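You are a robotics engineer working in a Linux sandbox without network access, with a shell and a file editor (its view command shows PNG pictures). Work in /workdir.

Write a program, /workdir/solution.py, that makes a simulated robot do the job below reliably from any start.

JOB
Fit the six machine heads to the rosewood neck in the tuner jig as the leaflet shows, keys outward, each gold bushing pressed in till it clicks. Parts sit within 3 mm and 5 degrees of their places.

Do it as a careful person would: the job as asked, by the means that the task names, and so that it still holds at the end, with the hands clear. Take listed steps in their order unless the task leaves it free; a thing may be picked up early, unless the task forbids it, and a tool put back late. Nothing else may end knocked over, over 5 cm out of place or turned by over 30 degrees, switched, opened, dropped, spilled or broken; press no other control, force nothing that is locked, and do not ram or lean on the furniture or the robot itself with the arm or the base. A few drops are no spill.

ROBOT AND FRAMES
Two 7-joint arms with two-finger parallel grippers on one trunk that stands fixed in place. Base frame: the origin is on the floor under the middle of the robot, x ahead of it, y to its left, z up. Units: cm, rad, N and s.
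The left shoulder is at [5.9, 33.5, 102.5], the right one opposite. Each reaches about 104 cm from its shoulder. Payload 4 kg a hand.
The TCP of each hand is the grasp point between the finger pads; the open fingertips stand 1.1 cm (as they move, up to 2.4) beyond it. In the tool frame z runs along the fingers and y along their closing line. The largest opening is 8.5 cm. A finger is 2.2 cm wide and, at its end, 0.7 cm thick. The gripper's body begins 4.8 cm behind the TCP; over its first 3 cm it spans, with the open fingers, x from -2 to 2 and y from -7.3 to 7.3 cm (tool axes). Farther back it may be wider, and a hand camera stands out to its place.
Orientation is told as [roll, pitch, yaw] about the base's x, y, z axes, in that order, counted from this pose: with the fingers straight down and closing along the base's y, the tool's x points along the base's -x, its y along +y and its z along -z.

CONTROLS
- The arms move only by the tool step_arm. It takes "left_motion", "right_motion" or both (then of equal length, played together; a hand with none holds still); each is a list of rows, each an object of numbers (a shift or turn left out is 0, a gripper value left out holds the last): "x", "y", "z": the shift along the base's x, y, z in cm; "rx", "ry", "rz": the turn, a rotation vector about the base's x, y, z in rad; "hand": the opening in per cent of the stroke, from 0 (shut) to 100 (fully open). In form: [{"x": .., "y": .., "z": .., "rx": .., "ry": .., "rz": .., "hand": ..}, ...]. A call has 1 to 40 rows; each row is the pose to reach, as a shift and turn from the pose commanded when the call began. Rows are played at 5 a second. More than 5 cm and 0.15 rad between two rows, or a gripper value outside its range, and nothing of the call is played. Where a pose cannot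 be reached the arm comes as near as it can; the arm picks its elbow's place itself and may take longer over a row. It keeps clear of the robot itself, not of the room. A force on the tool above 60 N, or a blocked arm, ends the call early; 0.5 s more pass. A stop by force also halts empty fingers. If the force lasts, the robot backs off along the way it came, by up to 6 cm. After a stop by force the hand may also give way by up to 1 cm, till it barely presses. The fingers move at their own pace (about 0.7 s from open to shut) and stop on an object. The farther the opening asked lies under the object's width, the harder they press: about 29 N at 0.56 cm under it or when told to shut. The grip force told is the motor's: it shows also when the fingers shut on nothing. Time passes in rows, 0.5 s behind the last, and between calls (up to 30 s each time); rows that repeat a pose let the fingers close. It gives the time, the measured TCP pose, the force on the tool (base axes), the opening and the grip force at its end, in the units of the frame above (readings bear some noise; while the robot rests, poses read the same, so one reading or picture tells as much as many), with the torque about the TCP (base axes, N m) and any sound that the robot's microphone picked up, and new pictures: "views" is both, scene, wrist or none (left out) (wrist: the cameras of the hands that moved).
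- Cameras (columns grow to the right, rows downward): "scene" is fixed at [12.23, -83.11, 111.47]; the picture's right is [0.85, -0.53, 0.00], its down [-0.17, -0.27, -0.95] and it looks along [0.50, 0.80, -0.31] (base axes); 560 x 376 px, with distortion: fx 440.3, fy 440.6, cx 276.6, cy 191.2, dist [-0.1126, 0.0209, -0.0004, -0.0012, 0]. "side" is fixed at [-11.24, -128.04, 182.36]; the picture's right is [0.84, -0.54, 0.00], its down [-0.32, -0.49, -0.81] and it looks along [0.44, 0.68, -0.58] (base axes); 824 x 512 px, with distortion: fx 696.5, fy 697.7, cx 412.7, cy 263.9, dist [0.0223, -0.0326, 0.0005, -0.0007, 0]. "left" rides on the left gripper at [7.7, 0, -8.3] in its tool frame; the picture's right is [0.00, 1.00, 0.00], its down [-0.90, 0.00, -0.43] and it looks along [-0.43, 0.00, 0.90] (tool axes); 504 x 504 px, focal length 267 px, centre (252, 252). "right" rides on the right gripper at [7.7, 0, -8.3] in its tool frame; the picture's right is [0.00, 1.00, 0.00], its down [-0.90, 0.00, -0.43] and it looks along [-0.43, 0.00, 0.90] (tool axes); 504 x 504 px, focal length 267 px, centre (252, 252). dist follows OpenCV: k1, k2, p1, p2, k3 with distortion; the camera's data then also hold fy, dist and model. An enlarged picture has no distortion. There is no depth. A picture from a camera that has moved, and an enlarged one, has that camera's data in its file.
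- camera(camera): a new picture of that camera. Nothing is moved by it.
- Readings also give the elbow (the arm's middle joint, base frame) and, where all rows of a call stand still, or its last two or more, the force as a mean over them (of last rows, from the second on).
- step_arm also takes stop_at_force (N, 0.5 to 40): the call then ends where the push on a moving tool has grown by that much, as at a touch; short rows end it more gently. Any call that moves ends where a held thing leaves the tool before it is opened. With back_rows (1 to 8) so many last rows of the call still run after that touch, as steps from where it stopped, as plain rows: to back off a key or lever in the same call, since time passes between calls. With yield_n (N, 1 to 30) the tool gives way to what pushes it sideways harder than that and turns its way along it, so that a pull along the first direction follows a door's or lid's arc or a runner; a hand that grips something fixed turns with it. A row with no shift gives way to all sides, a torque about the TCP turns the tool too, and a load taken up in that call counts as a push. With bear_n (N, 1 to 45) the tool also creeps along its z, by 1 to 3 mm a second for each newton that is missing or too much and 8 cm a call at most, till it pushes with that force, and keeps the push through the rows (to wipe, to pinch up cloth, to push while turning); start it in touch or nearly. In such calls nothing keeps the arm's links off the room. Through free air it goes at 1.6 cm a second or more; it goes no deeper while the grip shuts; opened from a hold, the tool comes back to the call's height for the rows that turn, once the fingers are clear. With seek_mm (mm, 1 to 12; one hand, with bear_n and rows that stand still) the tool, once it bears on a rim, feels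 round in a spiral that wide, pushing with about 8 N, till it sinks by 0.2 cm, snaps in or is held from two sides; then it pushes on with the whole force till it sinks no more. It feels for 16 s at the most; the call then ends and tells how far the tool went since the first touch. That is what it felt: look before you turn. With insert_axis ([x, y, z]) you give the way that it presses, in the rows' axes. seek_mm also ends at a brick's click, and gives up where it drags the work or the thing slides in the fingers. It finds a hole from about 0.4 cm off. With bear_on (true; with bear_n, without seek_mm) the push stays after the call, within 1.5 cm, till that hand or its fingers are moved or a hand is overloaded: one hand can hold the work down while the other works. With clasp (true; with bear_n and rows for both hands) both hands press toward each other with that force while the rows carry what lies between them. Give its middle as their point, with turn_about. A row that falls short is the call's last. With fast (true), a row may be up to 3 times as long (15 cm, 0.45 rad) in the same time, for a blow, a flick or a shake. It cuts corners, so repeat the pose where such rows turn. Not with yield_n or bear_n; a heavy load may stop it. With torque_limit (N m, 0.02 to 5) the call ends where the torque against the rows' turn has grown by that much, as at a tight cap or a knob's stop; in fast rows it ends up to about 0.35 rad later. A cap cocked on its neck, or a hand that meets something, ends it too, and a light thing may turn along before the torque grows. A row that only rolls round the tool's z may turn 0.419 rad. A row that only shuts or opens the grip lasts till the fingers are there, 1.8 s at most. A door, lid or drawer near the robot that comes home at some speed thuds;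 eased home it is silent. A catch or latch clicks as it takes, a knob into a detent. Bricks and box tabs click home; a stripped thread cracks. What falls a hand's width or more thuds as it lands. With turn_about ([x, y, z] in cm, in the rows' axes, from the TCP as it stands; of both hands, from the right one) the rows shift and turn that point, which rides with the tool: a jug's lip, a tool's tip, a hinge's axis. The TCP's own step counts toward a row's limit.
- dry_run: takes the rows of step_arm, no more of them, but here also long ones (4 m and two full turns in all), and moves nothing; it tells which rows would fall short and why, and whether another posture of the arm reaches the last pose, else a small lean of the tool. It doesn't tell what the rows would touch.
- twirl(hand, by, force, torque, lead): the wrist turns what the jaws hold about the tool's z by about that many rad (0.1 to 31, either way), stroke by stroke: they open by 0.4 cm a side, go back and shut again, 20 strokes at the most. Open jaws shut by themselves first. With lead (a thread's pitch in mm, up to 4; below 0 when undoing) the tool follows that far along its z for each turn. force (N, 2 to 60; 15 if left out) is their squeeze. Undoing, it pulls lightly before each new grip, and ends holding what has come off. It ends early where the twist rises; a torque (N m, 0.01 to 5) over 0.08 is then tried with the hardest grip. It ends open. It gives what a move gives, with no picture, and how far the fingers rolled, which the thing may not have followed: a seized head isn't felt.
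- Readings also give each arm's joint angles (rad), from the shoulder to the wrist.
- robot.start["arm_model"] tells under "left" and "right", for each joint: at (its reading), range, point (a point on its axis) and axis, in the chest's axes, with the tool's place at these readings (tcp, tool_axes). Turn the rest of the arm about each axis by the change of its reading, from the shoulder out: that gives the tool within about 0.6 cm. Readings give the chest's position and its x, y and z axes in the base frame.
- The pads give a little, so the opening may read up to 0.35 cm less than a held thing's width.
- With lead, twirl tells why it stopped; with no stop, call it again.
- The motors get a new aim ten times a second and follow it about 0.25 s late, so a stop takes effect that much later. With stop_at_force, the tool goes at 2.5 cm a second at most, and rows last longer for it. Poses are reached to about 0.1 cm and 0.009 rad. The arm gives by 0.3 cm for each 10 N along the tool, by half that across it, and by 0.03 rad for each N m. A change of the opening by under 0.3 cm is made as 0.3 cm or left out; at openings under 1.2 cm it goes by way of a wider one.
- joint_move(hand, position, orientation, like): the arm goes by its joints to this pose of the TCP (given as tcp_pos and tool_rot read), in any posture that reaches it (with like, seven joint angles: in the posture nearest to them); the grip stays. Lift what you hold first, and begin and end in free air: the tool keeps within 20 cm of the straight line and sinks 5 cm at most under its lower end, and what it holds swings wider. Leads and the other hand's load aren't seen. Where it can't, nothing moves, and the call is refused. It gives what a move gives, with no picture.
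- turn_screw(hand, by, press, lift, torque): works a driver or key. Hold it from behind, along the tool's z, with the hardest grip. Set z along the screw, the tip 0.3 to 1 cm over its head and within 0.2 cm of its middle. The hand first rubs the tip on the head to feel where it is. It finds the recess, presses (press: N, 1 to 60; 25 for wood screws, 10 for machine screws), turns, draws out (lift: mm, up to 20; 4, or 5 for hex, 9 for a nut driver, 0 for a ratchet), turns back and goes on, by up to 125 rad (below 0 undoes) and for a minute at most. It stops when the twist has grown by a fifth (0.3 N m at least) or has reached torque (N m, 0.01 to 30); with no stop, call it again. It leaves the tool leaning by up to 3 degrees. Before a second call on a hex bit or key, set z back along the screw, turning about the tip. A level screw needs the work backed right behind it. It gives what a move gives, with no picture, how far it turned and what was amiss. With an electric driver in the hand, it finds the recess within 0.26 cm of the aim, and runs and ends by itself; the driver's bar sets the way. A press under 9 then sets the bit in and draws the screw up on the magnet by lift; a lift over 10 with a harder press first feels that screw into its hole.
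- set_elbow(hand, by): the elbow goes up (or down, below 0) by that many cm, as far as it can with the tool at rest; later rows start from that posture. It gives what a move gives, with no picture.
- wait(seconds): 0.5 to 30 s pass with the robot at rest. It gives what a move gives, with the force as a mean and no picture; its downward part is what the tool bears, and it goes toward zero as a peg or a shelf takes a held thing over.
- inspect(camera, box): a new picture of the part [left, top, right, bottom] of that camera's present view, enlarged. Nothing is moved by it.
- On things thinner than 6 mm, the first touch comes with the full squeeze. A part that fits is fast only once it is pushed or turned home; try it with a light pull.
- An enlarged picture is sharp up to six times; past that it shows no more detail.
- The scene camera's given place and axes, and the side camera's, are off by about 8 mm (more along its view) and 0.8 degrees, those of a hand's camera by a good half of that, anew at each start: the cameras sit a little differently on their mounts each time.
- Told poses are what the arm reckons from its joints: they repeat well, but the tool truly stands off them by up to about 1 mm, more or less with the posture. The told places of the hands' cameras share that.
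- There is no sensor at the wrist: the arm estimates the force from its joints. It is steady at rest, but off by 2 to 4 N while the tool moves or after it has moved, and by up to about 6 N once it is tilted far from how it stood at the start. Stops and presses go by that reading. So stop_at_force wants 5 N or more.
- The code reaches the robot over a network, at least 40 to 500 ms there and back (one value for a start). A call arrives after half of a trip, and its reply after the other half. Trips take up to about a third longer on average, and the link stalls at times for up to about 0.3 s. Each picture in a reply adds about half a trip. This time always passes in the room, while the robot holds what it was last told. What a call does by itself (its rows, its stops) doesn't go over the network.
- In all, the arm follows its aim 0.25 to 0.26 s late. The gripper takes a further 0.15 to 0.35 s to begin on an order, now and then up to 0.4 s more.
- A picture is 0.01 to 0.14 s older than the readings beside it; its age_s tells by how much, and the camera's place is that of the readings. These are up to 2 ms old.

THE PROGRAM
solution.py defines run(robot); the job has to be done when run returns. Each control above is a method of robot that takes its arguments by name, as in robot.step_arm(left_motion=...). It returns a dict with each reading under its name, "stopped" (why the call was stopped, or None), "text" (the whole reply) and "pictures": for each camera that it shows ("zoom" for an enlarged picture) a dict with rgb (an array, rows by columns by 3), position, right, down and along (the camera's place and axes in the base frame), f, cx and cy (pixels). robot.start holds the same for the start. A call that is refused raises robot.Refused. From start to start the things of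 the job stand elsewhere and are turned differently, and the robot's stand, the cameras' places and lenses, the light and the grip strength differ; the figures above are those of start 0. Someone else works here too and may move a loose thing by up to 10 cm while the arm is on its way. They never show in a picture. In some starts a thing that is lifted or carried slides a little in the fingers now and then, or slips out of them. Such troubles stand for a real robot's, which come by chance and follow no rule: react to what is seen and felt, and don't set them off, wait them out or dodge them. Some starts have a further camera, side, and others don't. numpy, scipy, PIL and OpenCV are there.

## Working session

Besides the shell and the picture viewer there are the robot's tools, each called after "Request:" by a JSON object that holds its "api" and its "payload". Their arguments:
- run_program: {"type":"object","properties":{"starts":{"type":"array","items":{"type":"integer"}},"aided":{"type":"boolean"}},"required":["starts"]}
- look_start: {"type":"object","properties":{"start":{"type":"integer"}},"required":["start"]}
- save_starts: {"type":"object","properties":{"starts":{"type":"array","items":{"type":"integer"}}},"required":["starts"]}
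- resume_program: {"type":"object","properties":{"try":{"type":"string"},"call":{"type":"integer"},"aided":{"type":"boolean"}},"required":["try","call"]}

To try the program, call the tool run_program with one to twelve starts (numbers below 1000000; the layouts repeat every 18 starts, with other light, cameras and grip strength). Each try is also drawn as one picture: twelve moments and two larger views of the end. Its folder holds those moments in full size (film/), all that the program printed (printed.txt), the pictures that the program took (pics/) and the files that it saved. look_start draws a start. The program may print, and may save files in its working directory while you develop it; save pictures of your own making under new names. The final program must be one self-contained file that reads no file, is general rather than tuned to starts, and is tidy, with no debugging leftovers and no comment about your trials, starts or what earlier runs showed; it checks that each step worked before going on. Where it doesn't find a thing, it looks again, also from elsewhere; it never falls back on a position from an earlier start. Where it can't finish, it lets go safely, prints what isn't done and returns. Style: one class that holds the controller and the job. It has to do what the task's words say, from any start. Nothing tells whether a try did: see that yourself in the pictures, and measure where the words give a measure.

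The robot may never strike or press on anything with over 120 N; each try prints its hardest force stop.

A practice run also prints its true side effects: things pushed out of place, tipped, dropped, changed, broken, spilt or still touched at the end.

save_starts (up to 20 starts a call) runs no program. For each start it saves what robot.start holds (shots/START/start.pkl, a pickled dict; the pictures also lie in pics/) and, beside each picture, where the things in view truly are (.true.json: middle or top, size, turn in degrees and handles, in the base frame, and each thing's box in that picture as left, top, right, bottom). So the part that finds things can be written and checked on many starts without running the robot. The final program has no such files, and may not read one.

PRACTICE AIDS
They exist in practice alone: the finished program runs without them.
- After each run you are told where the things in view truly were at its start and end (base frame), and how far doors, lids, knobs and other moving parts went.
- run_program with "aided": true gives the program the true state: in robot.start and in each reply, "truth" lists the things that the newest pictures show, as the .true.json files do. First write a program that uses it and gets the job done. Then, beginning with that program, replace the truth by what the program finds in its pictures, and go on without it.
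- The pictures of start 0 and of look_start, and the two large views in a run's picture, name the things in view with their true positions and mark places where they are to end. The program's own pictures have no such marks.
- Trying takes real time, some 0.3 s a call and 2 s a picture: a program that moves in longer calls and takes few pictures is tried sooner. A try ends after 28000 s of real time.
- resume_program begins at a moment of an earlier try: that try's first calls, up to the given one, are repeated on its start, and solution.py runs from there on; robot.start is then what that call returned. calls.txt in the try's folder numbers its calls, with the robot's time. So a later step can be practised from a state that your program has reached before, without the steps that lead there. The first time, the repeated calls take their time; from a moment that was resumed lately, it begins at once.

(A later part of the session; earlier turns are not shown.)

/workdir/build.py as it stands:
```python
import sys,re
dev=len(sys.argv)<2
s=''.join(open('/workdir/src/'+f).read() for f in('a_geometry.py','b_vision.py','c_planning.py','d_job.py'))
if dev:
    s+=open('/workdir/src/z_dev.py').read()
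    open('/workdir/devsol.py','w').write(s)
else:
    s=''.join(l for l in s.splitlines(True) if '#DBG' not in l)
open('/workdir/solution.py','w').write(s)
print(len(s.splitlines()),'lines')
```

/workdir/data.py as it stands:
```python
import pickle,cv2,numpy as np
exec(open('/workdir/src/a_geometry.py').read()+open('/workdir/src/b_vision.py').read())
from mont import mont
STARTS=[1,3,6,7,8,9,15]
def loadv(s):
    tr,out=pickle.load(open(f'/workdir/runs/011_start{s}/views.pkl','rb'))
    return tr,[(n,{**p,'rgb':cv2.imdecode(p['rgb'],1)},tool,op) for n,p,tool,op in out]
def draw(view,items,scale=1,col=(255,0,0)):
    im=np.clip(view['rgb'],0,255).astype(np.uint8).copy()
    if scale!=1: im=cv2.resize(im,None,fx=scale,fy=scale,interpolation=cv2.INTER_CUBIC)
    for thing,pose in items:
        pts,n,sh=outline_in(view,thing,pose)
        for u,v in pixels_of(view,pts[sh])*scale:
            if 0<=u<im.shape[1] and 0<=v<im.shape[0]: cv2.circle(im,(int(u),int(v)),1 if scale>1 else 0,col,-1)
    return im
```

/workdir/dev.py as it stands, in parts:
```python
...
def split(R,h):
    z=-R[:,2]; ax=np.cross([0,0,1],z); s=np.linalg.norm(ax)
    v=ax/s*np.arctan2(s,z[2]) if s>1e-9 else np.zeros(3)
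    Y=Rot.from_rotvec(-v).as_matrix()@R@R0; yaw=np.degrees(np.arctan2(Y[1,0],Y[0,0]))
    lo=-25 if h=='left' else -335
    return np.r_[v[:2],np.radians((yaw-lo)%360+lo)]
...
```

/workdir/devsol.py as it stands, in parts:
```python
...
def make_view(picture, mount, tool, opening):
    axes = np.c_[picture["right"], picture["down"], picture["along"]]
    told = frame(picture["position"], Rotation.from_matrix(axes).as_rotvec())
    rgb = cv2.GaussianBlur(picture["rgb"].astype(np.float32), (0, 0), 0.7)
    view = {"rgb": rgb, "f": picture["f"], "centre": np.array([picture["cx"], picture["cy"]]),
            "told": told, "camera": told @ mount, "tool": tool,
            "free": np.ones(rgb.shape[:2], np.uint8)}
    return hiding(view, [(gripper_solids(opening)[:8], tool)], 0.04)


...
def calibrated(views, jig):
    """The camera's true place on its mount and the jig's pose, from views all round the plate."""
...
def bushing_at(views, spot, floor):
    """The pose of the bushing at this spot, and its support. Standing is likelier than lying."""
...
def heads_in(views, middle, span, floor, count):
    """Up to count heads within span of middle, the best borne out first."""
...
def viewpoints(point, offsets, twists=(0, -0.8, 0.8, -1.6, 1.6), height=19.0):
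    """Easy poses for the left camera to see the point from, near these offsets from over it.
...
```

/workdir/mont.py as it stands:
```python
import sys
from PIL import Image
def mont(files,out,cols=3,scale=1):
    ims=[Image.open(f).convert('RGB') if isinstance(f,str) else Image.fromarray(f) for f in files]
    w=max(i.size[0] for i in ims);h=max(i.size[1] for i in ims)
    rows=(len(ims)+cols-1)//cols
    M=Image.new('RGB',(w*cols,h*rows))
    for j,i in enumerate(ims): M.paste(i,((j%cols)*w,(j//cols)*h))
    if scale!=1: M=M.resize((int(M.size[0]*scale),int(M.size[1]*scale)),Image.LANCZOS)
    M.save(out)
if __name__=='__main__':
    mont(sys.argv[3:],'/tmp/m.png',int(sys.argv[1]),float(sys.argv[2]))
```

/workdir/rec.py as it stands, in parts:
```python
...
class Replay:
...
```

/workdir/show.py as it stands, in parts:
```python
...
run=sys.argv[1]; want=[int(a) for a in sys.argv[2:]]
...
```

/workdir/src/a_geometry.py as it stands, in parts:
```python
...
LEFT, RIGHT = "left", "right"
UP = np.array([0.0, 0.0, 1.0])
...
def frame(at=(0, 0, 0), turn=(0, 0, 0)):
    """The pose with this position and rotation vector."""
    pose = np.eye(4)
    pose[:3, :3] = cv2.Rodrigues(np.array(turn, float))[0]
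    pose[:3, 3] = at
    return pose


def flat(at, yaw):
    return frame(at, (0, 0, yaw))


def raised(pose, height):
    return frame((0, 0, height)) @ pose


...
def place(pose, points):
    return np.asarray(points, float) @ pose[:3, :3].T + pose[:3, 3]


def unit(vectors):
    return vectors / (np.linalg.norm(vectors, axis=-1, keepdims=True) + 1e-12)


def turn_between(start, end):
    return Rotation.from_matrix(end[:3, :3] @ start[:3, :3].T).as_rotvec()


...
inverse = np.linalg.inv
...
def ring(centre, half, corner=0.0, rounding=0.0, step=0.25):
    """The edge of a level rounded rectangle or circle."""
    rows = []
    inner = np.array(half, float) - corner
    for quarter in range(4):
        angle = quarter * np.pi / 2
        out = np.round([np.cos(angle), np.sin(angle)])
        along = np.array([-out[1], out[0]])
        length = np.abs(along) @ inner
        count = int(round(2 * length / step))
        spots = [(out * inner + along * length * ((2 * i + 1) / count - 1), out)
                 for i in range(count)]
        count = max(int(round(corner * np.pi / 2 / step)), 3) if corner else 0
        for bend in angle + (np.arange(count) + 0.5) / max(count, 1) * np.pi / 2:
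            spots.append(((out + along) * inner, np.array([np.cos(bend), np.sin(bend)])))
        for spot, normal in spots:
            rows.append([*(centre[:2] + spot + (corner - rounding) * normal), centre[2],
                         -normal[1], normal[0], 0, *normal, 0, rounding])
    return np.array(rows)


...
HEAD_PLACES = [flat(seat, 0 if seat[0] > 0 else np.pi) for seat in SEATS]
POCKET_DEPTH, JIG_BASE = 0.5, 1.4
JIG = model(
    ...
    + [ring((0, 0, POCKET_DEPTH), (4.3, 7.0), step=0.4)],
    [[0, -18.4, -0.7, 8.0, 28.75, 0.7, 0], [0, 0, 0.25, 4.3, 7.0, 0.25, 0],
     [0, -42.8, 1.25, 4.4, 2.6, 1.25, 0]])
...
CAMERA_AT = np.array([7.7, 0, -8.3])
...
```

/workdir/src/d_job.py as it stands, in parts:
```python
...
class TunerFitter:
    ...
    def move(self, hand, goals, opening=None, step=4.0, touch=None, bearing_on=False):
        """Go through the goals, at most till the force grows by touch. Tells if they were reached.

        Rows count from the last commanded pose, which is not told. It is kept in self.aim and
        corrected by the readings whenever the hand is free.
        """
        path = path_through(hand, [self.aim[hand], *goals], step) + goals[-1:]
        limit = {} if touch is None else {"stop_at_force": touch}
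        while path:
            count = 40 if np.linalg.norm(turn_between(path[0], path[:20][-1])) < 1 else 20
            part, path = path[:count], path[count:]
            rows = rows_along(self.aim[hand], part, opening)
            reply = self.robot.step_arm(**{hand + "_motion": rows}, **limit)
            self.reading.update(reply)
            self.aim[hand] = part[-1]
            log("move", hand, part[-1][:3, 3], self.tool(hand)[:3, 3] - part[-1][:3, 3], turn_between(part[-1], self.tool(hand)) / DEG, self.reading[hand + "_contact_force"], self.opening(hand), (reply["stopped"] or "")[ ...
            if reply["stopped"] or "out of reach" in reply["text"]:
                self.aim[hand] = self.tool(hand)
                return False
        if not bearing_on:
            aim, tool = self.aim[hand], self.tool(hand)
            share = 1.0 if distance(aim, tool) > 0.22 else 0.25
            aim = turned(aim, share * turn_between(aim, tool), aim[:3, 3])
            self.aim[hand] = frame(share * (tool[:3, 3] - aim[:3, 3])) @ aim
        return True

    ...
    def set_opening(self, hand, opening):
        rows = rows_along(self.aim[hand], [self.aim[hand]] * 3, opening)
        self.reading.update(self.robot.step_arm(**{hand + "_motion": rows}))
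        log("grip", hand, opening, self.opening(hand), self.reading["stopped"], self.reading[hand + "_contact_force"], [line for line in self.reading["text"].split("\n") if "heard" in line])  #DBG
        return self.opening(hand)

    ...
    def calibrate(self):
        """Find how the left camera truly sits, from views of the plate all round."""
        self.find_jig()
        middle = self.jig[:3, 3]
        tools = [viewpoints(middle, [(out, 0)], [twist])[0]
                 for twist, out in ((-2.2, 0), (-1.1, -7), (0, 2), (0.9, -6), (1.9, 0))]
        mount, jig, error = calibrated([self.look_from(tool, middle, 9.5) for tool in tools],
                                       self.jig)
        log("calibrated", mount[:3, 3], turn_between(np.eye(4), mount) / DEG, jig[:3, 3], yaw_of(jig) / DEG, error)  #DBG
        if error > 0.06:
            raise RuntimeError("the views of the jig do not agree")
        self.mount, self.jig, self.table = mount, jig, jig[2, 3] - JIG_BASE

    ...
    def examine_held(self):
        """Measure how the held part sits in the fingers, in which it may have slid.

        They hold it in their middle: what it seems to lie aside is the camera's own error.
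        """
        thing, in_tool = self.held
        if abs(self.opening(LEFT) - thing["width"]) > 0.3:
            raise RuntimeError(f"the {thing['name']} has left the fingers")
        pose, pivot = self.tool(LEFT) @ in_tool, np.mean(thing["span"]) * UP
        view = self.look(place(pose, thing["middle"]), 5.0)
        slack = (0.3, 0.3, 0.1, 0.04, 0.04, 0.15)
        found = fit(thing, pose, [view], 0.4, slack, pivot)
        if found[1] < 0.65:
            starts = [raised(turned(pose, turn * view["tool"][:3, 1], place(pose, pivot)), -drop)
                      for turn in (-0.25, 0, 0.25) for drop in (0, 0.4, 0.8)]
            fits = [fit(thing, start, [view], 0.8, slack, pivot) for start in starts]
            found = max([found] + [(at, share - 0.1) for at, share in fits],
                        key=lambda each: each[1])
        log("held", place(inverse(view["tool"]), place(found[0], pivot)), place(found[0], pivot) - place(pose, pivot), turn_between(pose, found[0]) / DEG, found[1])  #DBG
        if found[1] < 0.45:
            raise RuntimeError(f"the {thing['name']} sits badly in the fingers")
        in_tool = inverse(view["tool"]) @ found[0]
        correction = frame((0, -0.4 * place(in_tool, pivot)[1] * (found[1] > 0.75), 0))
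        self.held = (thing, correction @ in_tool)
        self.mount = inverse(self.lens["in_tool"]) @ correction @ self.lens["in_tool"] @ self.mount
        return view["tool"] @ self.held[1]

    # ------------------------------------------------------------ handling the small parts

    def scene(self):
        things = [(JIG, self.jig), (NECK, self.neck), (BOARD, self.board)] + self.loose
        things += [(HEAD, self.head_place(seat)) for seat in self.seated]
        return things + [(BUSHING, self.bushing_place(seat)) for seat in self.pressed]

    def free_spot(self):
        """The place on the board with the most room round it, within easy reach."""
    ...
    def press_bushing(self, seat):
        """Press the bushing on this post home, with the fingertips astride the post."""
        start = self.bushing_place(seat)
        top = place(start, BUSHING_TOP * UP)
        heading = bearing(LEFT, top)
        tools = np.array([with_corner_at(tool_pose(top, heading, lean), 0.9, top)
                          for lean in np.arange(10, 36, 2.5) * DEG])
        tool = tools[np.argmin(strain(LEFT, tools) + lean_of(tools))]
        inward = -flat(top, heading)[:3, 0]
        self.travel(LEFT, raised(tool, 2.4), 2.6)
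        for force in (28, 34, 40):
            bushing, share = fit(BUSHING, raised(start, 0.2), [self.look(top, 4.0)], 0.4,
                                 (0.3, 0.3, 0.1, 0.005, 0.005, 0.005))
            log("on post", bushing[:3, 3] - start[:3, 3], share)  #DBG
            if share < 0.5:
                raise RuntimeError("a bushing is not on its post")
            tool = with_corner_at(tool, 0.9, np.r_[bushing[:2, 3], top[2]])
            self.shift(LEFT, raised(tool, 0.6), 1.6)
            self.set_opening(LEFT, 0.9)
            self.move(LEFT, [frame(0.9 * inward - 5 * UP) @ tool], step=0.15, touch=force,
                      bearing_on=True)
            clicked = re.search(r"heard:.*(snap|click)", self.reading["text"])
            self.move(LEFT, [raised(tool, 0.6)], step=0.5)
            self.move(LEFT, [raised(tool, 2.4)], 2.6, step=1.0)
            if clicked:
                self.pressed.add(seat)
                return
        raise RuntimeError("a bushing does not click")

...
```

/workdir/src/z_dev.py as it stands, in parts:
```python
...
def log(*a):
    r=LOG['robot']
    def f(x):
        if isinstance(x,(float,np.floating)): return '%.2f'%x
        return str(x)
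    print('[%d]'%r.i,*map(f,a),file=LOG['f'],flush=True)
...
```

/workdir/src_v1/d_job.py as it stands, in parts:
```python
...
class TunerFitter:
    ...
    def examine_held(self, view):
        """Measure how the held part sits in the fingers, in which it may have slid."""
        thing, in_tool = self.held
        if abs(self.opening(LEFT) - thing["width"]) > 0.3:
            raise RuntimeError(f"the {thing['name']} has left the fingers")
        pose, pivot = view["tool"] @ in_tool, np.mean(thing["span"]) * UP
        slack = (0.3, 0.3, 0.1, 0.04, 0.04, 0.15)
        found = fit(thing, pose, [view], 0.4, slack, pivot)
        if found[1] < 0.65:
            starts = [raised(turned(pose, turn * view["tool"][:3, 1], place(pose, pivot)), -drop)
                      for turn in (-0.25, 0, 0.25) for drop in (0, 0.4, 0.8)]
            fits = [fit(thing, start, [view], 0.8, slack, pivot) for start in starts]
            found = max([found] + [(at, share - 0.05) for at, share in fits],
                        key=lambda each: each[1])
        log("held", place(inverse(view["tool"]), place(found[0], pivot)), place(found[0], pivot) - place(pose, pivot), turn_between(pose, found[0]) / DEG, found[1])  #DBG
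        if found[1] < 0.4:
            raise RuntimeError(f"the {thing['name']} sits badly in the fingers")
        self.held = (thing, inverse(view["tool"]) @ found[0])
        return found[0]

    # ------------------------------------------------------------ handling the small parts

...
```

```bash
cd /workdir && python3 - <<'E'
a=open('src/a_geometry.py').read()
a=a.replace('''    rows = []
    for pose in path:
        values = np.r_[pose[:3, 3] - start[:3, 3], turn_between(start, pose)]
''','''    """The path as shifts and turns from the start; the turns run on smoothly past half a turn."""
    rows, last = [], np.zeros(3)
    for pose in path:
        turn = turn_between(start, pose)
        last = min(turn, turn - 2 * np.pi * unit(turn), key=lambda each: np.linalg.norm(each - last))
        values = np.r_[pose[:3, 3] - start[:3, 3], last]
''')
open('src/a_geometry.py','w').write(a)
b=open('src/b_vision.py').read()
b=b.replace('''    axes = np.c_[picture["right"], picture["down"], picture["along"]]
    told = frame(picture["position"], Rotation.from_matrix(axes).as_rotvec())
''','''    """The camera's place is reckoned from the tool's, so that both err alike."""
    axes = np.c_[picture["right"], picture["down"], picture["along"]]
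    told = frame(place(tool, CAMERA_AT), Rotation.from_matrix(axes).as_rotvec())
''')
open('src/b_vision.py','w').write(b)
d=open('src/d_job.py').read()
d=d.replace('''            self.move(LEFT, [raised(tool, 0.6)], step=0.5)
            self.move(LEFT, [raised(tool, 2.4)], 2.6, step=1.0)
''','''            self.set_opening(LEFT, 2.6)
            self.move(LEFT, [raised(tool, 2.4)], step=1.0)
''')
open('src/d_job.py','w').write(d)
E
python3 build.py
cat > rp.py <<'E'
"""rp.py run : replay with the current build, print the log"""
import sys,io,rec
G={}; exec(open('devsol.py').read(),G)
R=rec.Replay(f'runs/{sys.argv[1]}/rec.pkl'); G['LOG'].update(f=sys.stdout,robot=R)
if len(sys.argv)>2: exec(sys.argv[2],G)
try: G['_run'](R)
except rec.End as e: print('end',e)
E
sed -i 's/-0.4 \* place(in_tool, pivot)\[1\]/-0.0 * place(in_tool, pivot)[1]/' devsol.py; python3 rp.py 013_start4 | grep "held\|calib\|check\|hover\|end\|exam" | cut -c1-150 | head -50
```

```text
1509 lines
[18] calibrated [-0.14 -0.24  0.29] [-0.24  0.07  0.01] [72.96 -3.26 75.2 ] -0.34 0.02
[39] examined machine head [55.98 26.44 74.9 ] 0.58 3.45 0.79
[42] hover [-0.03 -0.03  0.  ] 0.83
[47] held [-0.42  0.04  1.62] [-0.04 -0.    0.01] [ 0.14 -0.33 -0.3 ] 0.94
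[50] held [-0.4   0.09  1.62] [-0.05 -0.02  0.01] [ 0.19 -0.61 -0.38] 0.86
[58] examined machine head [55.94 20.44 74.87] 0.30 2.67 0.82
[61] hover [-0.01 -0.02  0.  ] 0.80
[66] held [-0.42  0.03  1.63] [-0.02 -0.03  0.01] [-0.19 -0.48  0.05] 0.93
[69] held [-0.5   0.12  1.58] [-0.11  0.07  0.01] [ 0.7  -0.68 -0.42] 0.84
[77] examined machine head [67.97 19.5  75.01] 0.95 -157.77 0.78
[80] hover [0.07 0.09 0.  ] 0.85
[85] held [-0.14  0.02  1.23] [ 0.01 -0.05 -0.  ] [0.5  0.14 0.77] 0.69
end 88
```

```bash
cd /workdir && cat > t10.py <<'E'
from data import *
np.set_printoptions(precision=2,suppress=True,linewidth=200)
for s in STARTS:
    tr,o=loadv(s)
    jt=np.array([t for t in tr if t['name']=='tuner jig'][0]['centre']); jig0=flat((jt[0],jt[1]+18.4,75.4),0)
    m,j,e=calibrated([make_view(p,np.eye(4),tool,op) for n,p,tool,op in o if n=='plate'],jig0)
    out=[]
    for key in sorted({n for n,*_ in o if isinstance(n,tuple)}):
        t=[t for t in tr if tuple(t['centre'])==key[2]][0]
        if t['tilt']>1: continue
        views=[make_view(p,m,tool,op) for n,p,tool,op in o if n==key]
        c=np.array(key[2])
        if key[1][0]=='m':
            pose,sh=heads_in(views,c,3,74,1)[0]; d=place(pose,(1.5,0,2.0))-c
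        else:
            pose,sh=bushing_at(views,c+.6*UP,74); d=place(pose,(0,0,.7))-c
        out.append((key[1][0],d))
    print(s,j[:3,3]-jig0[:3,3],out)
E
python3 t10.py
```

```text
1 [-0.02 -0.11 -0.15] [('g', array([-0.03, -0.02, -0.04])), ('m', array([-0.03,  0.03, -0.03]))]
3 [-0.   -0.16 -0.13] [('g', array([-0.01, -0.06, -0.  ])), ('g', array([-0.02, -0.06,  0.08])), ('m', array([ 0.06, -0.03, -0.1 ]))]
6 [-0.   -0.13 -0.09] [('g', array([ 0.  , -0.03,  0.01])), ('m', array([ 0.01, -0.04,  0.  ]))]
7 [ 0.02 -0.12 -0.07] [('g', array([ 0.06, -0.06,  0.06])), ('g', array([0.03, 0.02, 0.02])), ('m', array([-0.  ,  0.19, -0.03]))]
8 [ 0.08 -0.07 -0.16] [('g', array([ 0.08,  0.05, -0.  ])), ('g', array([0.08, 0.04, 0.01])), ('g', array([ 0.08,  0.04, -0.02])), ('m', array([ 0.09,  0.08, -0.09]))]
9 [ 0.02 -0.16 -0.06] [('g', array([ 0.07, -0.02,  0.05])), ('g', array([0.03, 0.04, 0.04])), ('m', array([0.07, 0.05, 0.02]))]
15 [ 0.03 -0.14 -0.17] [('g', array([ 0.06, -0.05, -0.05])), ('g', array([ 0.11, -0.04, -0.14])), ('m', array([ 0.06,  0.01, -0.07]))]
```

```bash
cd /workdir && python3 - <<'E'
a=open('src/a_geometry.py').read()
a=a.replace('POCKET_DEPTH, JIG_BASE = 0.5, 1.4','POCKET_DEPTH, JIG_BASE = 0.4, 1.4').replace('[0, -18.4, -0.7, 8.0, 28.75, 0.7, 0], [0, 0, 0.25, 4.3, 7.0, 0.25, 0]','[0, -18.3, -0.7, 8.0, 28.75, 0.7, 0], [0, 0, 0.2, 4.3, 7.0, 0.2, 0]')
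open('src/a_geometry.py','w').write(a)
d=open('src/d_job.py').read()
d=d.replace('''        """Measure how the held part sits in the fingers, in which it may have slid.

        They hold it in their middle: what it seems to lie aside is the camera's own error.
        """
''','''        """Measure how the held part sits in the fingers, in which it may have slid."""
''')
i=d.index('        in_tool = inverse(view["tool"]) @ found[0]\n'); j=d.index('    # ------------------------------------------------------------ handling the small')
d=d[:i]+'''        self.held = (thing, inverse(view["tool"]) @ found[0])
        return found[0]

'''+d[j:]
d=d.replace('''        tools = [viewpoints(middle, [(out, 0)], [twist])[0]
                 for twist, out in ((-2.2, 0), (-1.1, -7), (0, 2), (0.9, -6), (1.9, 0))]
''','''        tools = [viewpoints(middle, [(out, side)], [twist])[0] for twist, out, side in (
            (-2.2, 0, 0), (-1.1, -7, 0), (0, 0, 11), (0, 0, -11), (0.9, -6, 0), (1.9, 0, 0))]
''')
open('src/d_job.py','w').write(d)
E
python3 build.py
cat > sm.py <<'E'
"""sm.py run-prefix : short summary per run"""
import sys,glob,re,numpy as np
for d in sorted(glob.glob(f'runs/{sys.argv[1]}_start*'),key=lambda s:int(s.split('start')[1])):
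    L=open(d+'/log.txt').read().splitlines(); print('==',d,len(L))
    for l in L:
        w=l.split()
        if len(w)<2: continue
        if w[1]=='calibrated': print(l[:140])
        if w[1] in('TROUBLE','Traceback') or 'Error' in l or 'left the tool' in l or 'out of reach' in l or 'thud' in l: print(re.sub(r'\s+',' ',l)[:70],re.sub(r'\s+',' ',l)[70:][-110:])
        if w[1] in('seat','thread') and w[2]!='0': print(l[:100])
        if w[1]=='held':
            v=[float(x) for x in re.findall(r'-?\d+\.\d*',l)]
            if v[-1]<0.6 or np.abs(v[3:6]).max()>.3 or np.abs(v[6:9]).max()>4: print(l[:120])
        if w[1] in('hover','post','examined','check','refit','on','neck') and w[2]!='off' and float(w[-1])<0.58: print(l[:120])
E
```

```text
1503 lines
```

Request:
{"api": "run_program", "payload": {"starts": [1,3,6,7,9,10], "aided": true}}

```text
start 1: the program ran to its end; ended at 794 s after 464 calls; force stops 0; side effects: none; picture: runs/014_start1/film.png
truly, at the start (base frame, cm): tuner jig middle [73.0, -21.5, 76.0], turned -90.0 degrees; rosewood neck middle [57.2, -22.3, 75.3], turned -92.0 degrees; machine head middle [51.5, 28.2, 76.5], turned 99.0 degrees; machine head middle [57.5, 20.6, 76.9], turned -86.0 degrees; machine head middle [52.9, 11.9, 76.9], turned 134.0 degrees; machine head middle [62.9, 15.5, 76.9], turned -84.0 degrees; machine head middle [58.8, 27.3, 76.9], turned 51.0 degrees; machine head middle [61.5, 8.0, 76.1], turned 135.0 degrees; gold bushing middle [71.7, 23.0, 75.6], turned -171.0 degrees; gold bushing middle [73.1, 26.2, 75.6], turned 100.0 degrees; gold bushing middle [72.7, 15.3, 75.6], turned -20.0 degrees; gold bushing middle [81.0, 29.4, 75.6], turned 91.0 degrees; gold bushing middle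 [81.0, 20.5, 75.6], turned 180.0 degrees; gold bushing middle [82.8, 11.6, 75.6], turned 36.0 degrees; grey t-shirt middle [66.5, 45.6, 78.1], its own corners (two of the hem, then the upper outer ends) [[52.9, 50.0, 74.2], [66.5, 47.4, 74.1], [57.9, 37.9, 74.3], [59.5, 53.4, 74.1]], the middle of its top edge [80.4, 44.7, 74.9], 13% lying open; tuner board middle [68.5, 20.5, 74.9], turned -90.0 degrees
truly, at the end (base frame, cm): tuner jig middle [73.0, -21.5, 76.0], turned -90.0 degrees; rosewood neck middle [73.0, -22.4, 78.0], turned -90.0 degrees; machine head middle [69.1, -3.3, 77.4], turned 90.0 degrees; machine head middle [77.0, 0.7, 77.4], turned -90.0 degrees; machine head middle [69.1, 0.7, 77.4], turned 90.0 degrees; machine head middle [77.0, -3.3, 77.4], turned -90.0 degrees; machine head middle [77.0, -7.3, 77.4], turned -91.0 degrees; machine head middle [69.0, -7.3, 77.4], turned 90.0 degrees; gold bushing middle [75.5, 0.7, 78.2], turned -142.0 degrees; gold bushing middle [70.5, -7.3, 78.2], turned 78.0 degrees; gold bushing middle [75.5, -3.3, 78.2], turned -11.0 degrees; gold bushing middle [70.5, -3.3, 78.2], turned 22.0 degrees; gold bushing middle [75.5, -7.3, 78.2], turned 169.0 degrees; gold bushing middle [70.5, 0.7, 78.2], turned 53.0 degrees; grey t-shirt middle [66.5, 45.6, 78.1], its own corners (two of the hem, then the upper outer ends) [[52.9, 50.0, 74.2], [66.5, 47.4, 74.1], [57.9, 37.9, 74.3], [59.5, 53.4, 74.1]], the middle of its top edge [80.4, 44.7, 74.9], 13% lying open; tuner board middle [68.5, 20.5, 74.9], turned -90.0 degrees
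Trying again: the left hand was stopped on its way
Trying again: the left hand was stopped on its way

start 3: the program ran to its end; ended at 820 s after 536 calls; force stops 0; side effects: none; picture: runs/014_start3/film.png
truly, at the start (base frame, cm): tuner jig middle [73.0, -26.5, 76.0], turned -90.0 degrees; rosewood neck middle [56.0, -26.1, 75.3], turned -91.0 degrees; machine head middle [61.9, 24.5, 76.9], turned -25.0 degrees; machine head middle [57.5, 15.6, 76.9], turned -86.0 degrees; machine head middle [57.5, 9.5, 76.9], turned -90.0 degrees; machine head middle [73.8, 8.7, 76.9], turned -170.0 degrees; machine head middle [66.0, 15.3, 76.9], turned -96.0 degrees; machine head middle [64.1, 8.2, 76.9], turned -69.0 degrees; gold bushing middle [77.8, 8.1, 75.6], turned -73.0 degrees; gold bushing middle [76.6, 19.2, 75.6], turned -93.0 degrees; gold bushing middle [69.8, 10.3, 75.6], turned -44.0 degrees; gold bushing middle [82.5, 14.6, 75.6], turned -77.0 degrees; gold bushing middle [71.6, 23.1, 75.6], turned 31.0 degrees; gold bushing middle [81.8, 3.0, 74.7], turned -42.0 degrees; tuner board middle [68.5, 15.5, 74.9], turned -90.0 degrees; grey t-shirt middle [66.5, 40.6, 78.1], its own corners (two of the hem, then the upper outer ends) [[52.9, 45.0, 74.2], [66.5, 42.4, 74.1], [57.9, 32.9, 74.3], [59.5, 48.4, 74.1]], the middle of its top edge [80.4, 39.7, 74.9], 13% lying open
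truly, at the end (base frame, cm): tuner jig middle [73.0, -26.5, 76.0], turned -90.0 degrees; rosewood neck middle [72.9, -27.4, 78.0], turned -90.0 degrees; machine head middle [69.0, -4.2, 77.4], turned 91.0 degrees; machine head middle [69.0, -8.2, 77.4], turned 91.0 degrees; machine head middle [76.9, -4.2, 77.4], turned -90.0 degrees; machine head middle [76.9, -12.2, 77.4], turned -91.0 degrees; machine head middle [76.9, -8.2, 77.4], turned -90.0 degrees; machine head middle [69.0, -12.2, 77.4], turned 91.0 degrees; gold bushing middle [75.4, -4.2, 78.2], turned -89.0 degrees; gold bushing middle [75.4, -8.2, 78.2], turned -82.0 degrees; gold bushing middle [75.4, -12.2, 78.2], turned -7.0 degrees; gold bushing middle [70.4, -8.2, 78.2], turned -95.0 degrees; gold bushing middle [70.4, -12.2, 78.2], turned -28.0 degrees; gold bushing middle [70.4, -4.2, 78.2], turned 82.0 degrees; grey t-shirt middle [66.5, 40.6, 78.1], its own corners (two of the hem, then the upper outer ends) [[52.9, 45.0, 74.2], [66.5, 42.4, 74.1], [57.9, 32.9, 74.3], [59.5, 48.4, 74.1]], the middle of its top edge [80.4, 39.7, 74.9], 13% lying open; tuner board middle [68.5, 15.5, 74.9], turned -90.0 degrees
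Trying again: a post is not where it was
Trying again: the fingers did not close on a bushing
Trying again: the left hand was stopped on its way
Trying again: a post is not where it was

start 6: the program ran to its end; ended at 641 s after 414 calls; force stops 0; side effects: none; picture: runs/014_start6/film.png
truly, at the start (base frame, cm): tuner jig middle [73.0, -21.5, 76.0], turned -90.0 degrees; rosewood neck middle [58.6, -22.8, 75.3], turned -90.0 degrees; machine head middle [57.5, 26.6, 76.9], turned -86.0 degrees; machine head middle [57.5, 20.6, 76.9], turned -86.0 degrees; machine head middle [50.0, 10.9, 75.0], turned 60.0 degrees; machine head middle [66.0, 26.4, 76.9], turned -93.0 degrees; machine head middle [72.5, 19.9, 76.9], turned -3.0 degrees; machine head middle [58.2, 14.4, 76.9], turned 97.0 degrees; gold bushing middle [68.7, 22.6, 75.6], turned -153.0 degrees; gold bushing middle [58.7, 9.7, 74.7], turned 0.0 degrees; gold bushing middle [76.3, 17.2, 75.6], turned -14.0 degrees; gold bushing middle [77.7, 28.7, 75.6], turned 19.0 degrees; gold bushing middle [83.0, 19.7, 75.6], turned 164.0 degrees; gold bushing middle [81.0, 14.5, 75.6], turned 180.0 degrees; tuner board middle [68.5, 20.5, 74.9], turned -90.0 degrees; grey t-shirt middle [66.5, 45.6, 78.1], its own corners (two of the hem, then the upper outer ends) [[52.9, 50.0, 74.2], [66.5, 47.4, 74.1], [57.9, 37.9, 74.3], [59.5, 53.4, 74.1]], the middle of its top edge [80.4, 44.7, 74.9], 13% lying open
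truly, at the end (base frame, cm): tuner jig middle [73.0, -21.5, 76.0], turned -90.0 degrees; rosewood neck middle [73.0, -22.4, 78.0], turned -90.0 degrees; machine head middle [77.0, -3.3, 77.4], turned -90.0 degrees; machine head middle [69.0, 0.7, 77.4], turned 90.0 degrees; machine head middle [69.0, -7.3, 77.4], turned 90.0 degrees; machine head middle [77.0, 0.7, 77.4], turned -90.0 degrees; machine head middle [77.0, -7.3, 77.4], turned -90.0 degrees; machine head middle [69.0, -3.3, 77.4], turned 89.0 degrees; gold bushing middle [70.5, -7.3, 78.2], turned -152.0 degrees; gold bushing middle [70.4, 0.7, 78.2], turned 41.0 degrees; gold bushing middle [75.5, -3.3, 78.2], turned -74.0 degrees; gold bushing middle [70.5, -3.3, 78.2], turned -47.0 degrees; gold bushing middle [75.4, 0.7, 78.2], turned 137.0 degrees; gold bushing middle [75.5, -7.3, 78.2], turned 166.0 degrees; grey t-shirt middle [66.5, 45.6, 78.1], its own corners (two of the hem, then the upper outer ends) [[52.9, 50.0, 74.2], [66.5, 47.4, 74.1], [57.9, 37.9, 74.3], [59.5, 53.4, 74.1]], the middle of its top edge [80.4, 44.7, 74.9], 13% lying open; tuner board middle [68.5, 20.5, 74.9], turned -90.0 degrees
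Trying again: a post is not where it was

start 7: the program ran to its end; ended at 637 s after 366 calls; force stops 0; side effects: none; picture: runs/014_start7/film.png
truly, at the start (base frame, cm): tuner jig middle [73.0, -11.5, 76.0], turned -90.0 degrees; rosewood neck middle [55.8, -15.4, 75.3], turned -91.0 degrees; machine head middle [55.6, 39.5, 76.9], turned -79.0 degrees; machine head middle [57.1, 31.3, 76.9], turned -86.0 degrees; machine head middle [55.4, 23.3, 76.9], turned 127.0 degrees; machine head middle [65.7, 37.0, 76.9], turned -94.0 degrees; machine head middle [65.6, 32.4, 76.9], turned -96.0 degrees; machine head middle [69.7, 18.8, 75.4], turned -94.0 degrees; gold bushing middle [61.0, 18.8, 74.7], turned 142.0 degrees; gold bushing middle [73.0, 25.2, 75.6], turned 61.0 degrees; gold bushing middle [70.9, 28.8, 75.6], turned 145.0 degrees; gold bushing middle [80.7, 37.0, 75.6], turned 179.0 degrees; gold bushing middle [82.5, 30.4, 75.6], turned -129.0 degrees; gold bushing middle [79.6, 22.3, 75.6], turned 120.0 degrees; tuner board middle [68.2, 31.1, 74.9], turned -91.0 degrees; grey t-shirt middle [66.5, 55.6, 78.1], its own corners (two of the hem, then the upper outer ends) [[52.9, 60.0, 74.2], [66.5, 57.4, 74.1], [57.9, 47.9, 74.3], [59.5, 63.4, 74.1]], the middle of its top edge [80.5, 54.7, 74.9], 13% lying open
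truly, at the end (base frame, cm): tuner jig middle [73.0, -11.5, 76.0], turned -90.0 degrees; rosewood neck middle [73.1, -12.4, 78.0], turned -90.0 degrees; machine head middle [69.1, 6.8, 77.4], turned 89.0 degrees; machine head middle [77.1, 6.7, 77.4], turned -90.0 degrees; machine head middle [69.1, 2.7, 77.4], turned 90.0 degrees; machine head middle [77.0, 10.7, 77.4], turned -91.0 degrees; machine head middle [77.0, 2.7, 77.4], turned -91.0 degrees; machine head middle [69.1, 10.8, 77.4], turned 90.0 degrees; gold bushing middle [70.6, 10.7, 78.2], turned 131.0 degrees; gold bushing middle [75.6, 10.7, 78.2], turned 64.0 degrees; gold bushing middle [75.6, 6.7, 78.2], turned 121.0 degrees; gold bushing middle [75.6, 2.7, 78.2], turned 149.0 degrees; gold bushing middle [70.6, 2.7, 78.2], turned -153.0 degrees; gold bushing middle [70.6, 6.7, 78.2], turned 142.0 degrees; tuner board middle [68.1, 31.1, 74.9], turned -91.0 degrees; grey t-shirt middle [66.5, 55.6, 78.1], its own corners (two of the hem, then the upper outer ends) [[52.9, 60.0, 74.2], [66.5, 57.4, 74.1], [57.9, 47.9, 74.3], [59.5, 63.4, 74.1]], the middle of its top edge [80.5, 54.7, 74.9], 13% lying open

start 9: the program ran to its end; ended at 701 s after 420 calls; force stops 0; side effects: none; picture: runs/014_start9/film.png
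truly, at the start (base frame, cm): tuner jig middle [73.0, -21.5, 76.0], turned -90.0 degrees; rosewood neck middle [56.0, -21.8, 75.3], turned -86.0 degrees; machine head middle [56.7, 27.8, 76.9], turned -84.0 degrees; machine head middle [56.8, 21.8, 76.9], turned -84.0 degrees; machine head middle [56.3, 16.8, 76.9], turned -123.0 degrees; machine head middle [67.6, 28.0, 76.9], turned -37.0 degrees; machine head middle [63.5, 17.3, 76.9], turned 75.0 degrees; machine head middle [76.8, 21.4, 76.9], turned 19.0 degrees; gold bushing middle [70.6, 10.6, 74.7], turned -67.0 degrees; gold bushing middle [64.1, 9.5, 74.7], turned 158.0 degrees; gold bushing middle [71.9, 20.3, 75.6], turned 145.0 degrees; gold bushing middle [81.3, 25.5, 75.6], turned 76.0 degrees; gold bushing middle [62.5, 29.4, 75.6], turned -140.0 degrees; gold bushing middle [80.5, 16.2, 75.6], turned -179.0 degrees; tuner board middle [67.8, 21.9, 74.9], turned -89.0 degrees; grey t-shirt middle [66.5, 45.6, 78.1], its own corners (two of the hem, then the upper outer ends) [[52.9, 50.0, 74.2], [66.5, 47.4, 74.1], [57.9, 37.9, 74.3], [59.5, 53.4, 74.1]], the middle of its top edge [80.4, 44.7, 74.9], 13% lying open
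truly, at the end (base frame, cm): tuner jig middle [73.0, -21.5, 76.0], turned -90.0 degrees; rosewood neck middle [73.0, -22.4, 78.0], turned -90.0 degrees; machine head middle [77.0, 0.7, 77.4], turned -90.0 degrees; machine head middle [77.0, -3.3, 77.4], turned -90.0 degrees; machine head middle [77.0, -7.3, 77.4], turned -91.0 degrees; machine head middle [69.1, -3.3, 77.4], turned 90.0 degrees; machine head middle [69.1, -7.3, 77.4], turned 90.0 degrees; machine head middle [69.0, 0.7, 77.4], turned 90.0 degrees; gold bushing middle [70.5, 0.8, 78.2], turned -6.0 degrees; gold bushing middle [70.5, -3.2, 78.2], turned -22.0 degrees; gold bushing middle [75.5, -3.2, 78.2], turned 129.0 degrees; gold bushing middle [75.5, 0.8, 78.2], turned 54.0 degrees; gold bushing middle [70.5, -7.2, 78.2], turned -120.0 degrees; gold bushing middle [75.5, -7.2, 78.2], turned 172.0 degrees; grey t-shirt middle [66.5, 45.6, 78.1], its own corners (two of the hem, then the upper outer ends) [[52.9, 50.0, 74.2], [66.5, 47.4, 74.1], [57.9, 37.9, 74.3], [59.5, 53.4, 74.1]], the middle of its top edge [80.4, 44.7, 74.9], 13% lying open; tuner board middle [67.8, 21.9, 74.9], turned -89.0 degrees
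Trying again: a post is not where it was

start 10: the program ran to its end; ended at 640 s after 371 calls; force stops 0; side effects: none; picture: runs/014_start10/film.png
truly, at the start (base frame, cm): tuner jig middle [73.0, -6.5, 76.0], turned -90.0 degrees; rosewood neck middle [57.1, -6.7, 75.3], turned -86.0 degrees; machine head middle [57.5, 41.6, 76.9], turned -86.0 degrees; machine head middle [57.5, 35.6, 76.9], turned -86.0 degrees; machine head middle [57.5, 29.5, 76.9], turned -90.0 degrees; machine head middle [72.9, 35.5, 76.9], turned -83.0 degrees; machine head middle [71.3, 28.8, 76.9], turned -169.0 degrees; machine head middle [66.0, 29.4, 76.9], turned -92.0 degrees; gold bushing middle [63.9, 36.5, 75.6], turned 21.0 degrees; gold bushing middle [71.0, 39.3, 75.6], turned 64.0 degrees; gold bushing middle [61.2, 23.3, 74.7], turned 77.0 degrees; gold bushing middle [79.9, 33.2, 75.6], turned 8.0 degrees; gold bushing middle [83.0, 37.0, 75.6], turned 164.0 degrees; gold bushing middle [74.5, 43.2, 75.6], turned -136.0 degrees; tuner board middle [68.5, 35.5, 74.9], turned -90.0 degrees; grey t-shirt middle [66.5, 60.6, 78.1], its own corners (two of the hem, then the upper outer ends) [[52.9, 65.0, 74.2], [66.5, 62.4, 74.1], [57.9, 52.9, 74.3], [59.5, 68.4, 74.1]], the middle of its top edge [80.5, 59.7, 74.9], 13% lying open
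truly, at the end (base frame, cm): tuner jig middle [73.0, -6.5, 76.0], turned -90.0 degrees; rosewood neck middle [72.9, -7.4, 78.0], turned -90.0 degrees; machine head middle [69.1, 15.8, 77.4], turned 89.0 degrees; machine head middle [77.0, 7.7, 77.4], turned -90.0 degrees; machine head middle [69.1, 11.8, 77.4], turned 89.0 degrees; machine head middle [77.0, 11.7, 77.4], turned -90.0 degrees; machine head middle [69.1, 7.8, 77.4], turned 89.0 degrees; machine head middle [77.0, 15.7, 77.4], turned -90.0 degrees; gold bushing middle [75.5, 15.7, 78.2], turned 5.0 degrees; gold bushing middle [75.5, 11.7, 78.2], turned 42.0 degrees; gold bushing middle [70.5, 15.7, 78.2], turned 106.0 degrees; gold bushing middle [75.5, 7.7, 78.2], turned -36.0 degrees; gold bushing middle [70.5, 7.7, 78.2], turned 141.0 degrees; gold bushing middle [70.5, 11.7, 78.2], turned -94.0 degrees; tuner board middle [68.5, 35.5, 74.9], turned -90.0 degrees; grey t-shirt middle [66.5, 60.6, 78.1], its own corners (two of the hem, then the upper outer ends) [[52.9, 65.0, 74.2], [66.5, 62.4, 74.1], [57.9, 52.9, 74.3], [59.5, 68.4, 74.1]], the middle of its top edge [80.5, 59.7, 74.9], 13% lying open
Trying again: a bushing has been moved
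```

```bash
cd /workdir && cp -r src src_v2 && python3 sm.py 014
```

```text
== runs/014_start1 592
[20] calibrated [ 0.51 -0.49 -0.12] [ 0.04  0.33 -0.14] [72.96 -3.2  75.35] -0.08 0.02
[68] move left [75.37 -3.17 84.21] [-11.89 15.71 0.72] [-0.26 0.34 4.9 4, 0.8, 1.4] 0.00 stopped in row 5 (left hand): the held thing left the tool; the commanded pose is now the []
[68] TROUBLE the left hand was stopped on its way 
[139] held [-0.3   0.01  1.37] [-0.02  0.02 -0.01] [-0.45 -0.43  4.1 ] 0.87
[156] move left [70.47 -6.5 84.3 ] [-0.03 -0.02 0.03] [ 0.06 -0.03 -0. , 1.1, 1.6] 0.00 stopped in row 14 (left hand): the held thing left the tool; the commanded pose is now the []
[156] TROUBLE the left hand was stopped on its way 
[190] held [-0.94  0.12  2.13] [-0.26  0.12 -0.79] [ 0.2  -0.21 -0.17] 0.65
[194] seat 1 [ 0.04 -0.01 -0.05]
[309] hover [-0.01 -0.03  0.  ] 0.51
== runs/014_start3 662
[20] calibrated [0.23 0.55 0.6 ] [-0.11 -0.2   0.  ] [73.01 -8.25 75.34] 0.13 0.02
[171] post [ 0.15  0.3  -0.  ] 0.44
[206] thread 1 -0.02
[355] held [-0.82  0.06  2.2 ] [-0.06 -0.05  0.01] [-0.45  0.17  5.69] 0.65
[376] post [0. 0. 0.] 0.00
[376] TROUBLE a post is not where it was 
[406] TROUBLE the fingers did not close on a bushing 
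[435] move left [69.08 -3.43 84.13] [-1.4 10.64 0.85] [ 0.65 1.07 23.4 6, 3.2, 0.1] 0.00 stopped in row 9 (left hand): the held thing left the tool; the commanded pose is now the []
[435] TROUBLE the left hand was stopped on its way 
[488] post [0. 0. 0.] 0.00
[488] TROUBLE a post is not where it was 
== runs/014_start6 534
[20] calibrated [ 0.03 -0.25  0.52] [ 0.13  0.01 -0.01] [73.01 -3.24 75.34] 0.02 0.02
[164] held [0.2  0.07 2.31] [0.12 0.03 0.01] [-0.27  0.24  4.02] 0.83
[224] hover [-0.01 -0.06  0.  ] 0.56
[365] post [0. 0. 0.] 0.00
[365] TROUBLE a post is not where it was 
== runs/014_start7 481
[20] calibrated [-0.2  -0.32 -0.86] [0.   0.43 0.07] [73.    6.77 75.4 ] 0.06 0.02
[172] seat 1 [0.01 0.02 0.02]
== runs/014_start9 533
[20] calibrated [-0.33 -0.16 -0.16] [-0.04 -0.53  0.06] [73.05 -3.27 75.33] 0.40 0.02
[90] refit jig [-0.01 -0.07 -0.  ] 0.26 0.50
[100] refit jig [-0.04 -0.04  0.  ] 0.29 0.50
[111] seat 2 [ 0.03  0.02 -0.01]
[191] post [ 0.3  0.1 -0. ] 0.44
[212] hover [-0.02  0.01  0.  ] 0.52
[324] held [-0.81  0.05  2.23] [-0.07 -0.06  0.01] [-0.5   0.09  0.83] 0.56
[345] post [0. 0. 0.] 0.00
[345] TROUBLE a post is not where it was 
== runs/014_start10 477
[20] calibrated [ 0.   -0.16 -0.6 ] [ 0.4  -0.15  0.18] [73.11 11.81 75.31] -0.18 0.02
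[148] held [-0.36 -0.05  1.35] [ 0.05 -0.    0.  ] [-0.03 -0.4   4.73] 0.88
[243] hover [ 0.08 -0.11 -0.  ] 0.16
[243] TROUBLE a bushing has been moved 
```

```bash
cd /workdir && cat > lg.sh <<'E'
awk -F'[][]' -v a=$2 -v b=$3 '($2>=a && $2<=b)' runs/$1/log.txt | grep -v "${4:- dry }" | sed 's/  */ /g' | cut -c1-${5:-190}
E
chmod +x lg.sh; ./lg.sh 014_start3 368 376 ' dry \|move'; ./lg.sh 014_start3 400 406 ' dry \|move';./lg.sh 014_start3 426 435 ' dry \|move'; ./lg.sh 014_start1 189 196; ./lg.sh 014_start7 166 172 ' dry \|move'
cat > sh2.py <<'E'
import sys,subprocess,cv2,numpy as np
from mont import mont
ims=[]
for a in sys.argv[1:]:
    r,i=a.split(':'); subprocess.run(['python3','show.py',r,i]); im=cv2.imread('/tmp/m.png')[...,::-1]
    n=max(1,round(im.shape[1]/im.shape[0])); w=im.shape[1]//n
    ims.append(cv2.resize(np.ascontiguousarray(im[:,:w]),(500,500),interpolation=cv2.INTER_AREA))
mont(ims,'/tmp/m.png',min(3,len(ims)),1)
E
python3 sh2.py 014_start3:376 014_start3:171 014_start9:191 014_start9:90 014_start10:243 014_start1:190
```

```text
[369] truth [('gold b', [65.2, 13.0, 75.6], 90, 168.0)]
[369] hover [-0. 0.02 0. ] 0.83
[371] grip left 0 1.48 None [-0.8, 0.0, 2.3] []
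[375] truth [('gold b', [70.5, -2.6, 81.1], 2, -21.0)]
[375] held [ 0.34 -0. 2.33] [ 0. -0.02 0.04] [-1.09 0. 0.01] 0.89
[376] truth [('machin', [69.0, -4.2, 77.4], 0, 91.0), ('gold b', [70.5, -2.6, 81.1], 2, -21.0)]
[376] post [0. 0. 0.] 0.00
[376] TROUBLE a post is not where it was
[401] truth [('gold b', [65.6, 13.3, 75.6], 0, -22.0)]
[401] examined bushing [65.57 13.33 74.84] 0.00 -0.00 0.80
[401] option 0 2.29 [65.67 13.35 77.77] 10.00 15.00 -> [70.59 -4.3 81.16] -29.83 15.01 [0.43] 0.03 0.80
[404] truth [('gold b', [65.6, 13.3, 75.6], 0, -22.0)]
[404] hover [-0.04 -0.01 0. ] 0.73
[406] grip left 0 0.00 None [-0.6, 1.1, 2.2] []
[406] TROUBLE the fingers did not close on a bushing
[427] truth [('gold b', [66.1, 19.1, 75.6], 0, -21.0)]
[429] truth [('gold b', [66.1, 19.1, 75.6], 0, -21.0)]
[429] examined bushing [66.07 19.08 74.88] 0.00 0.01 0.80
[429] option 0 2.28 [66.17 19.11 77.76] 20.01 15.00 -> [70.59 -4.3 81.16] -29.83 15.01 [0.43] 0.03 0.80
[432] truth [('gold b', [66.1, 19.1, 75.6], 0, -21.0)]
[432] hover [0. 0. 0.] 0.74
[434] grip left 0 1.60 None [-1.1, 0.3, 1.4] []
[435] TROUBLE the left hand was stopped on its way
[189] move left [70.3 -7.07 79.71] [ 0.1 -0.04 0.11] [ 0.13 0.01 -0.18] [0.7, 1.0, 4.2] 0.59 []
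[189] seat 0 [ 0.1 -0.04 0.01]
[190] truth [('machin', [69.0, -7.3, 77.5], 0, 89.0)]
[190] held [-0.94 0.12 2.13] [-0.26 0.12 -0.79] [ 0.2 -0.21 -0.17] 0.65
[190] seated [-0.16 0.1 -0.78] [ 0.33 -0.19 -0.35]
[191] move left [70.57 -7.18 82.2 ] [ 0.01 -0. -0.04] [ 0.33 -0.07 -0.28] [0.9, 1.4, -0.5] 0.59 []
[192] truth [('machin', [69.2, -7.3, 79.8], 1, 89.0)]
[192] held [-0.98 0.13 2.11] [-0.03 0.03 0.01] [-0.28 -0.32 -0.17] 0.77
[193] refit jig [ 0.05 -0.03 -0. ] -0.06 0.98
[194] move left [70.67 -7.25 80.49] [ 0.04 -0.01 0.05] [-0.02 -0.01 -0.03] [0.1, 1.5, 2.1] 0.59 []
[194] seat 1 [ 0.04 -0.01 -0.05]
[195] truth [('machin', [69.3, -7.4, 78.2], 1, 90.0)]
[195] held [-0.97 0.15 2.11] [-0.01 -0.02 0. ] [-0.29 0.18 0.05] 0.77
[195] seated [ 0.02 -0.05 -0.04] [-0.31 0.17 0.02]
[196] grip left 1.80 1.80 None [0.0, 1.5, 2.2] []
[166] truth [('machin', [69.0, 10.8, 79.0], 0, 89.0)]
[166] held [-0.36 0.11 1.32] [-0.12 -0.01 0.01] [ 0.12 -0.28 -0.68] 0.80
[167] refit jig [0.08 0.01 0. ] 0.03 0.99
[168] seat 0 [-0.03 0.01 0.29]
[170] truth [('machin', [69.2, 10.8, 79.0], 0, 90.0)]
[170] held [-0.37 0.08 1.34] [ 0.02 0.02 -0.02] [ 0.34 -1.35 -0.28] 0.77
[171] refit jig [-0.02 0.04 0.01] -0.02 1.00
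[172] seat 1 [0.01 0.02 0.02]
```

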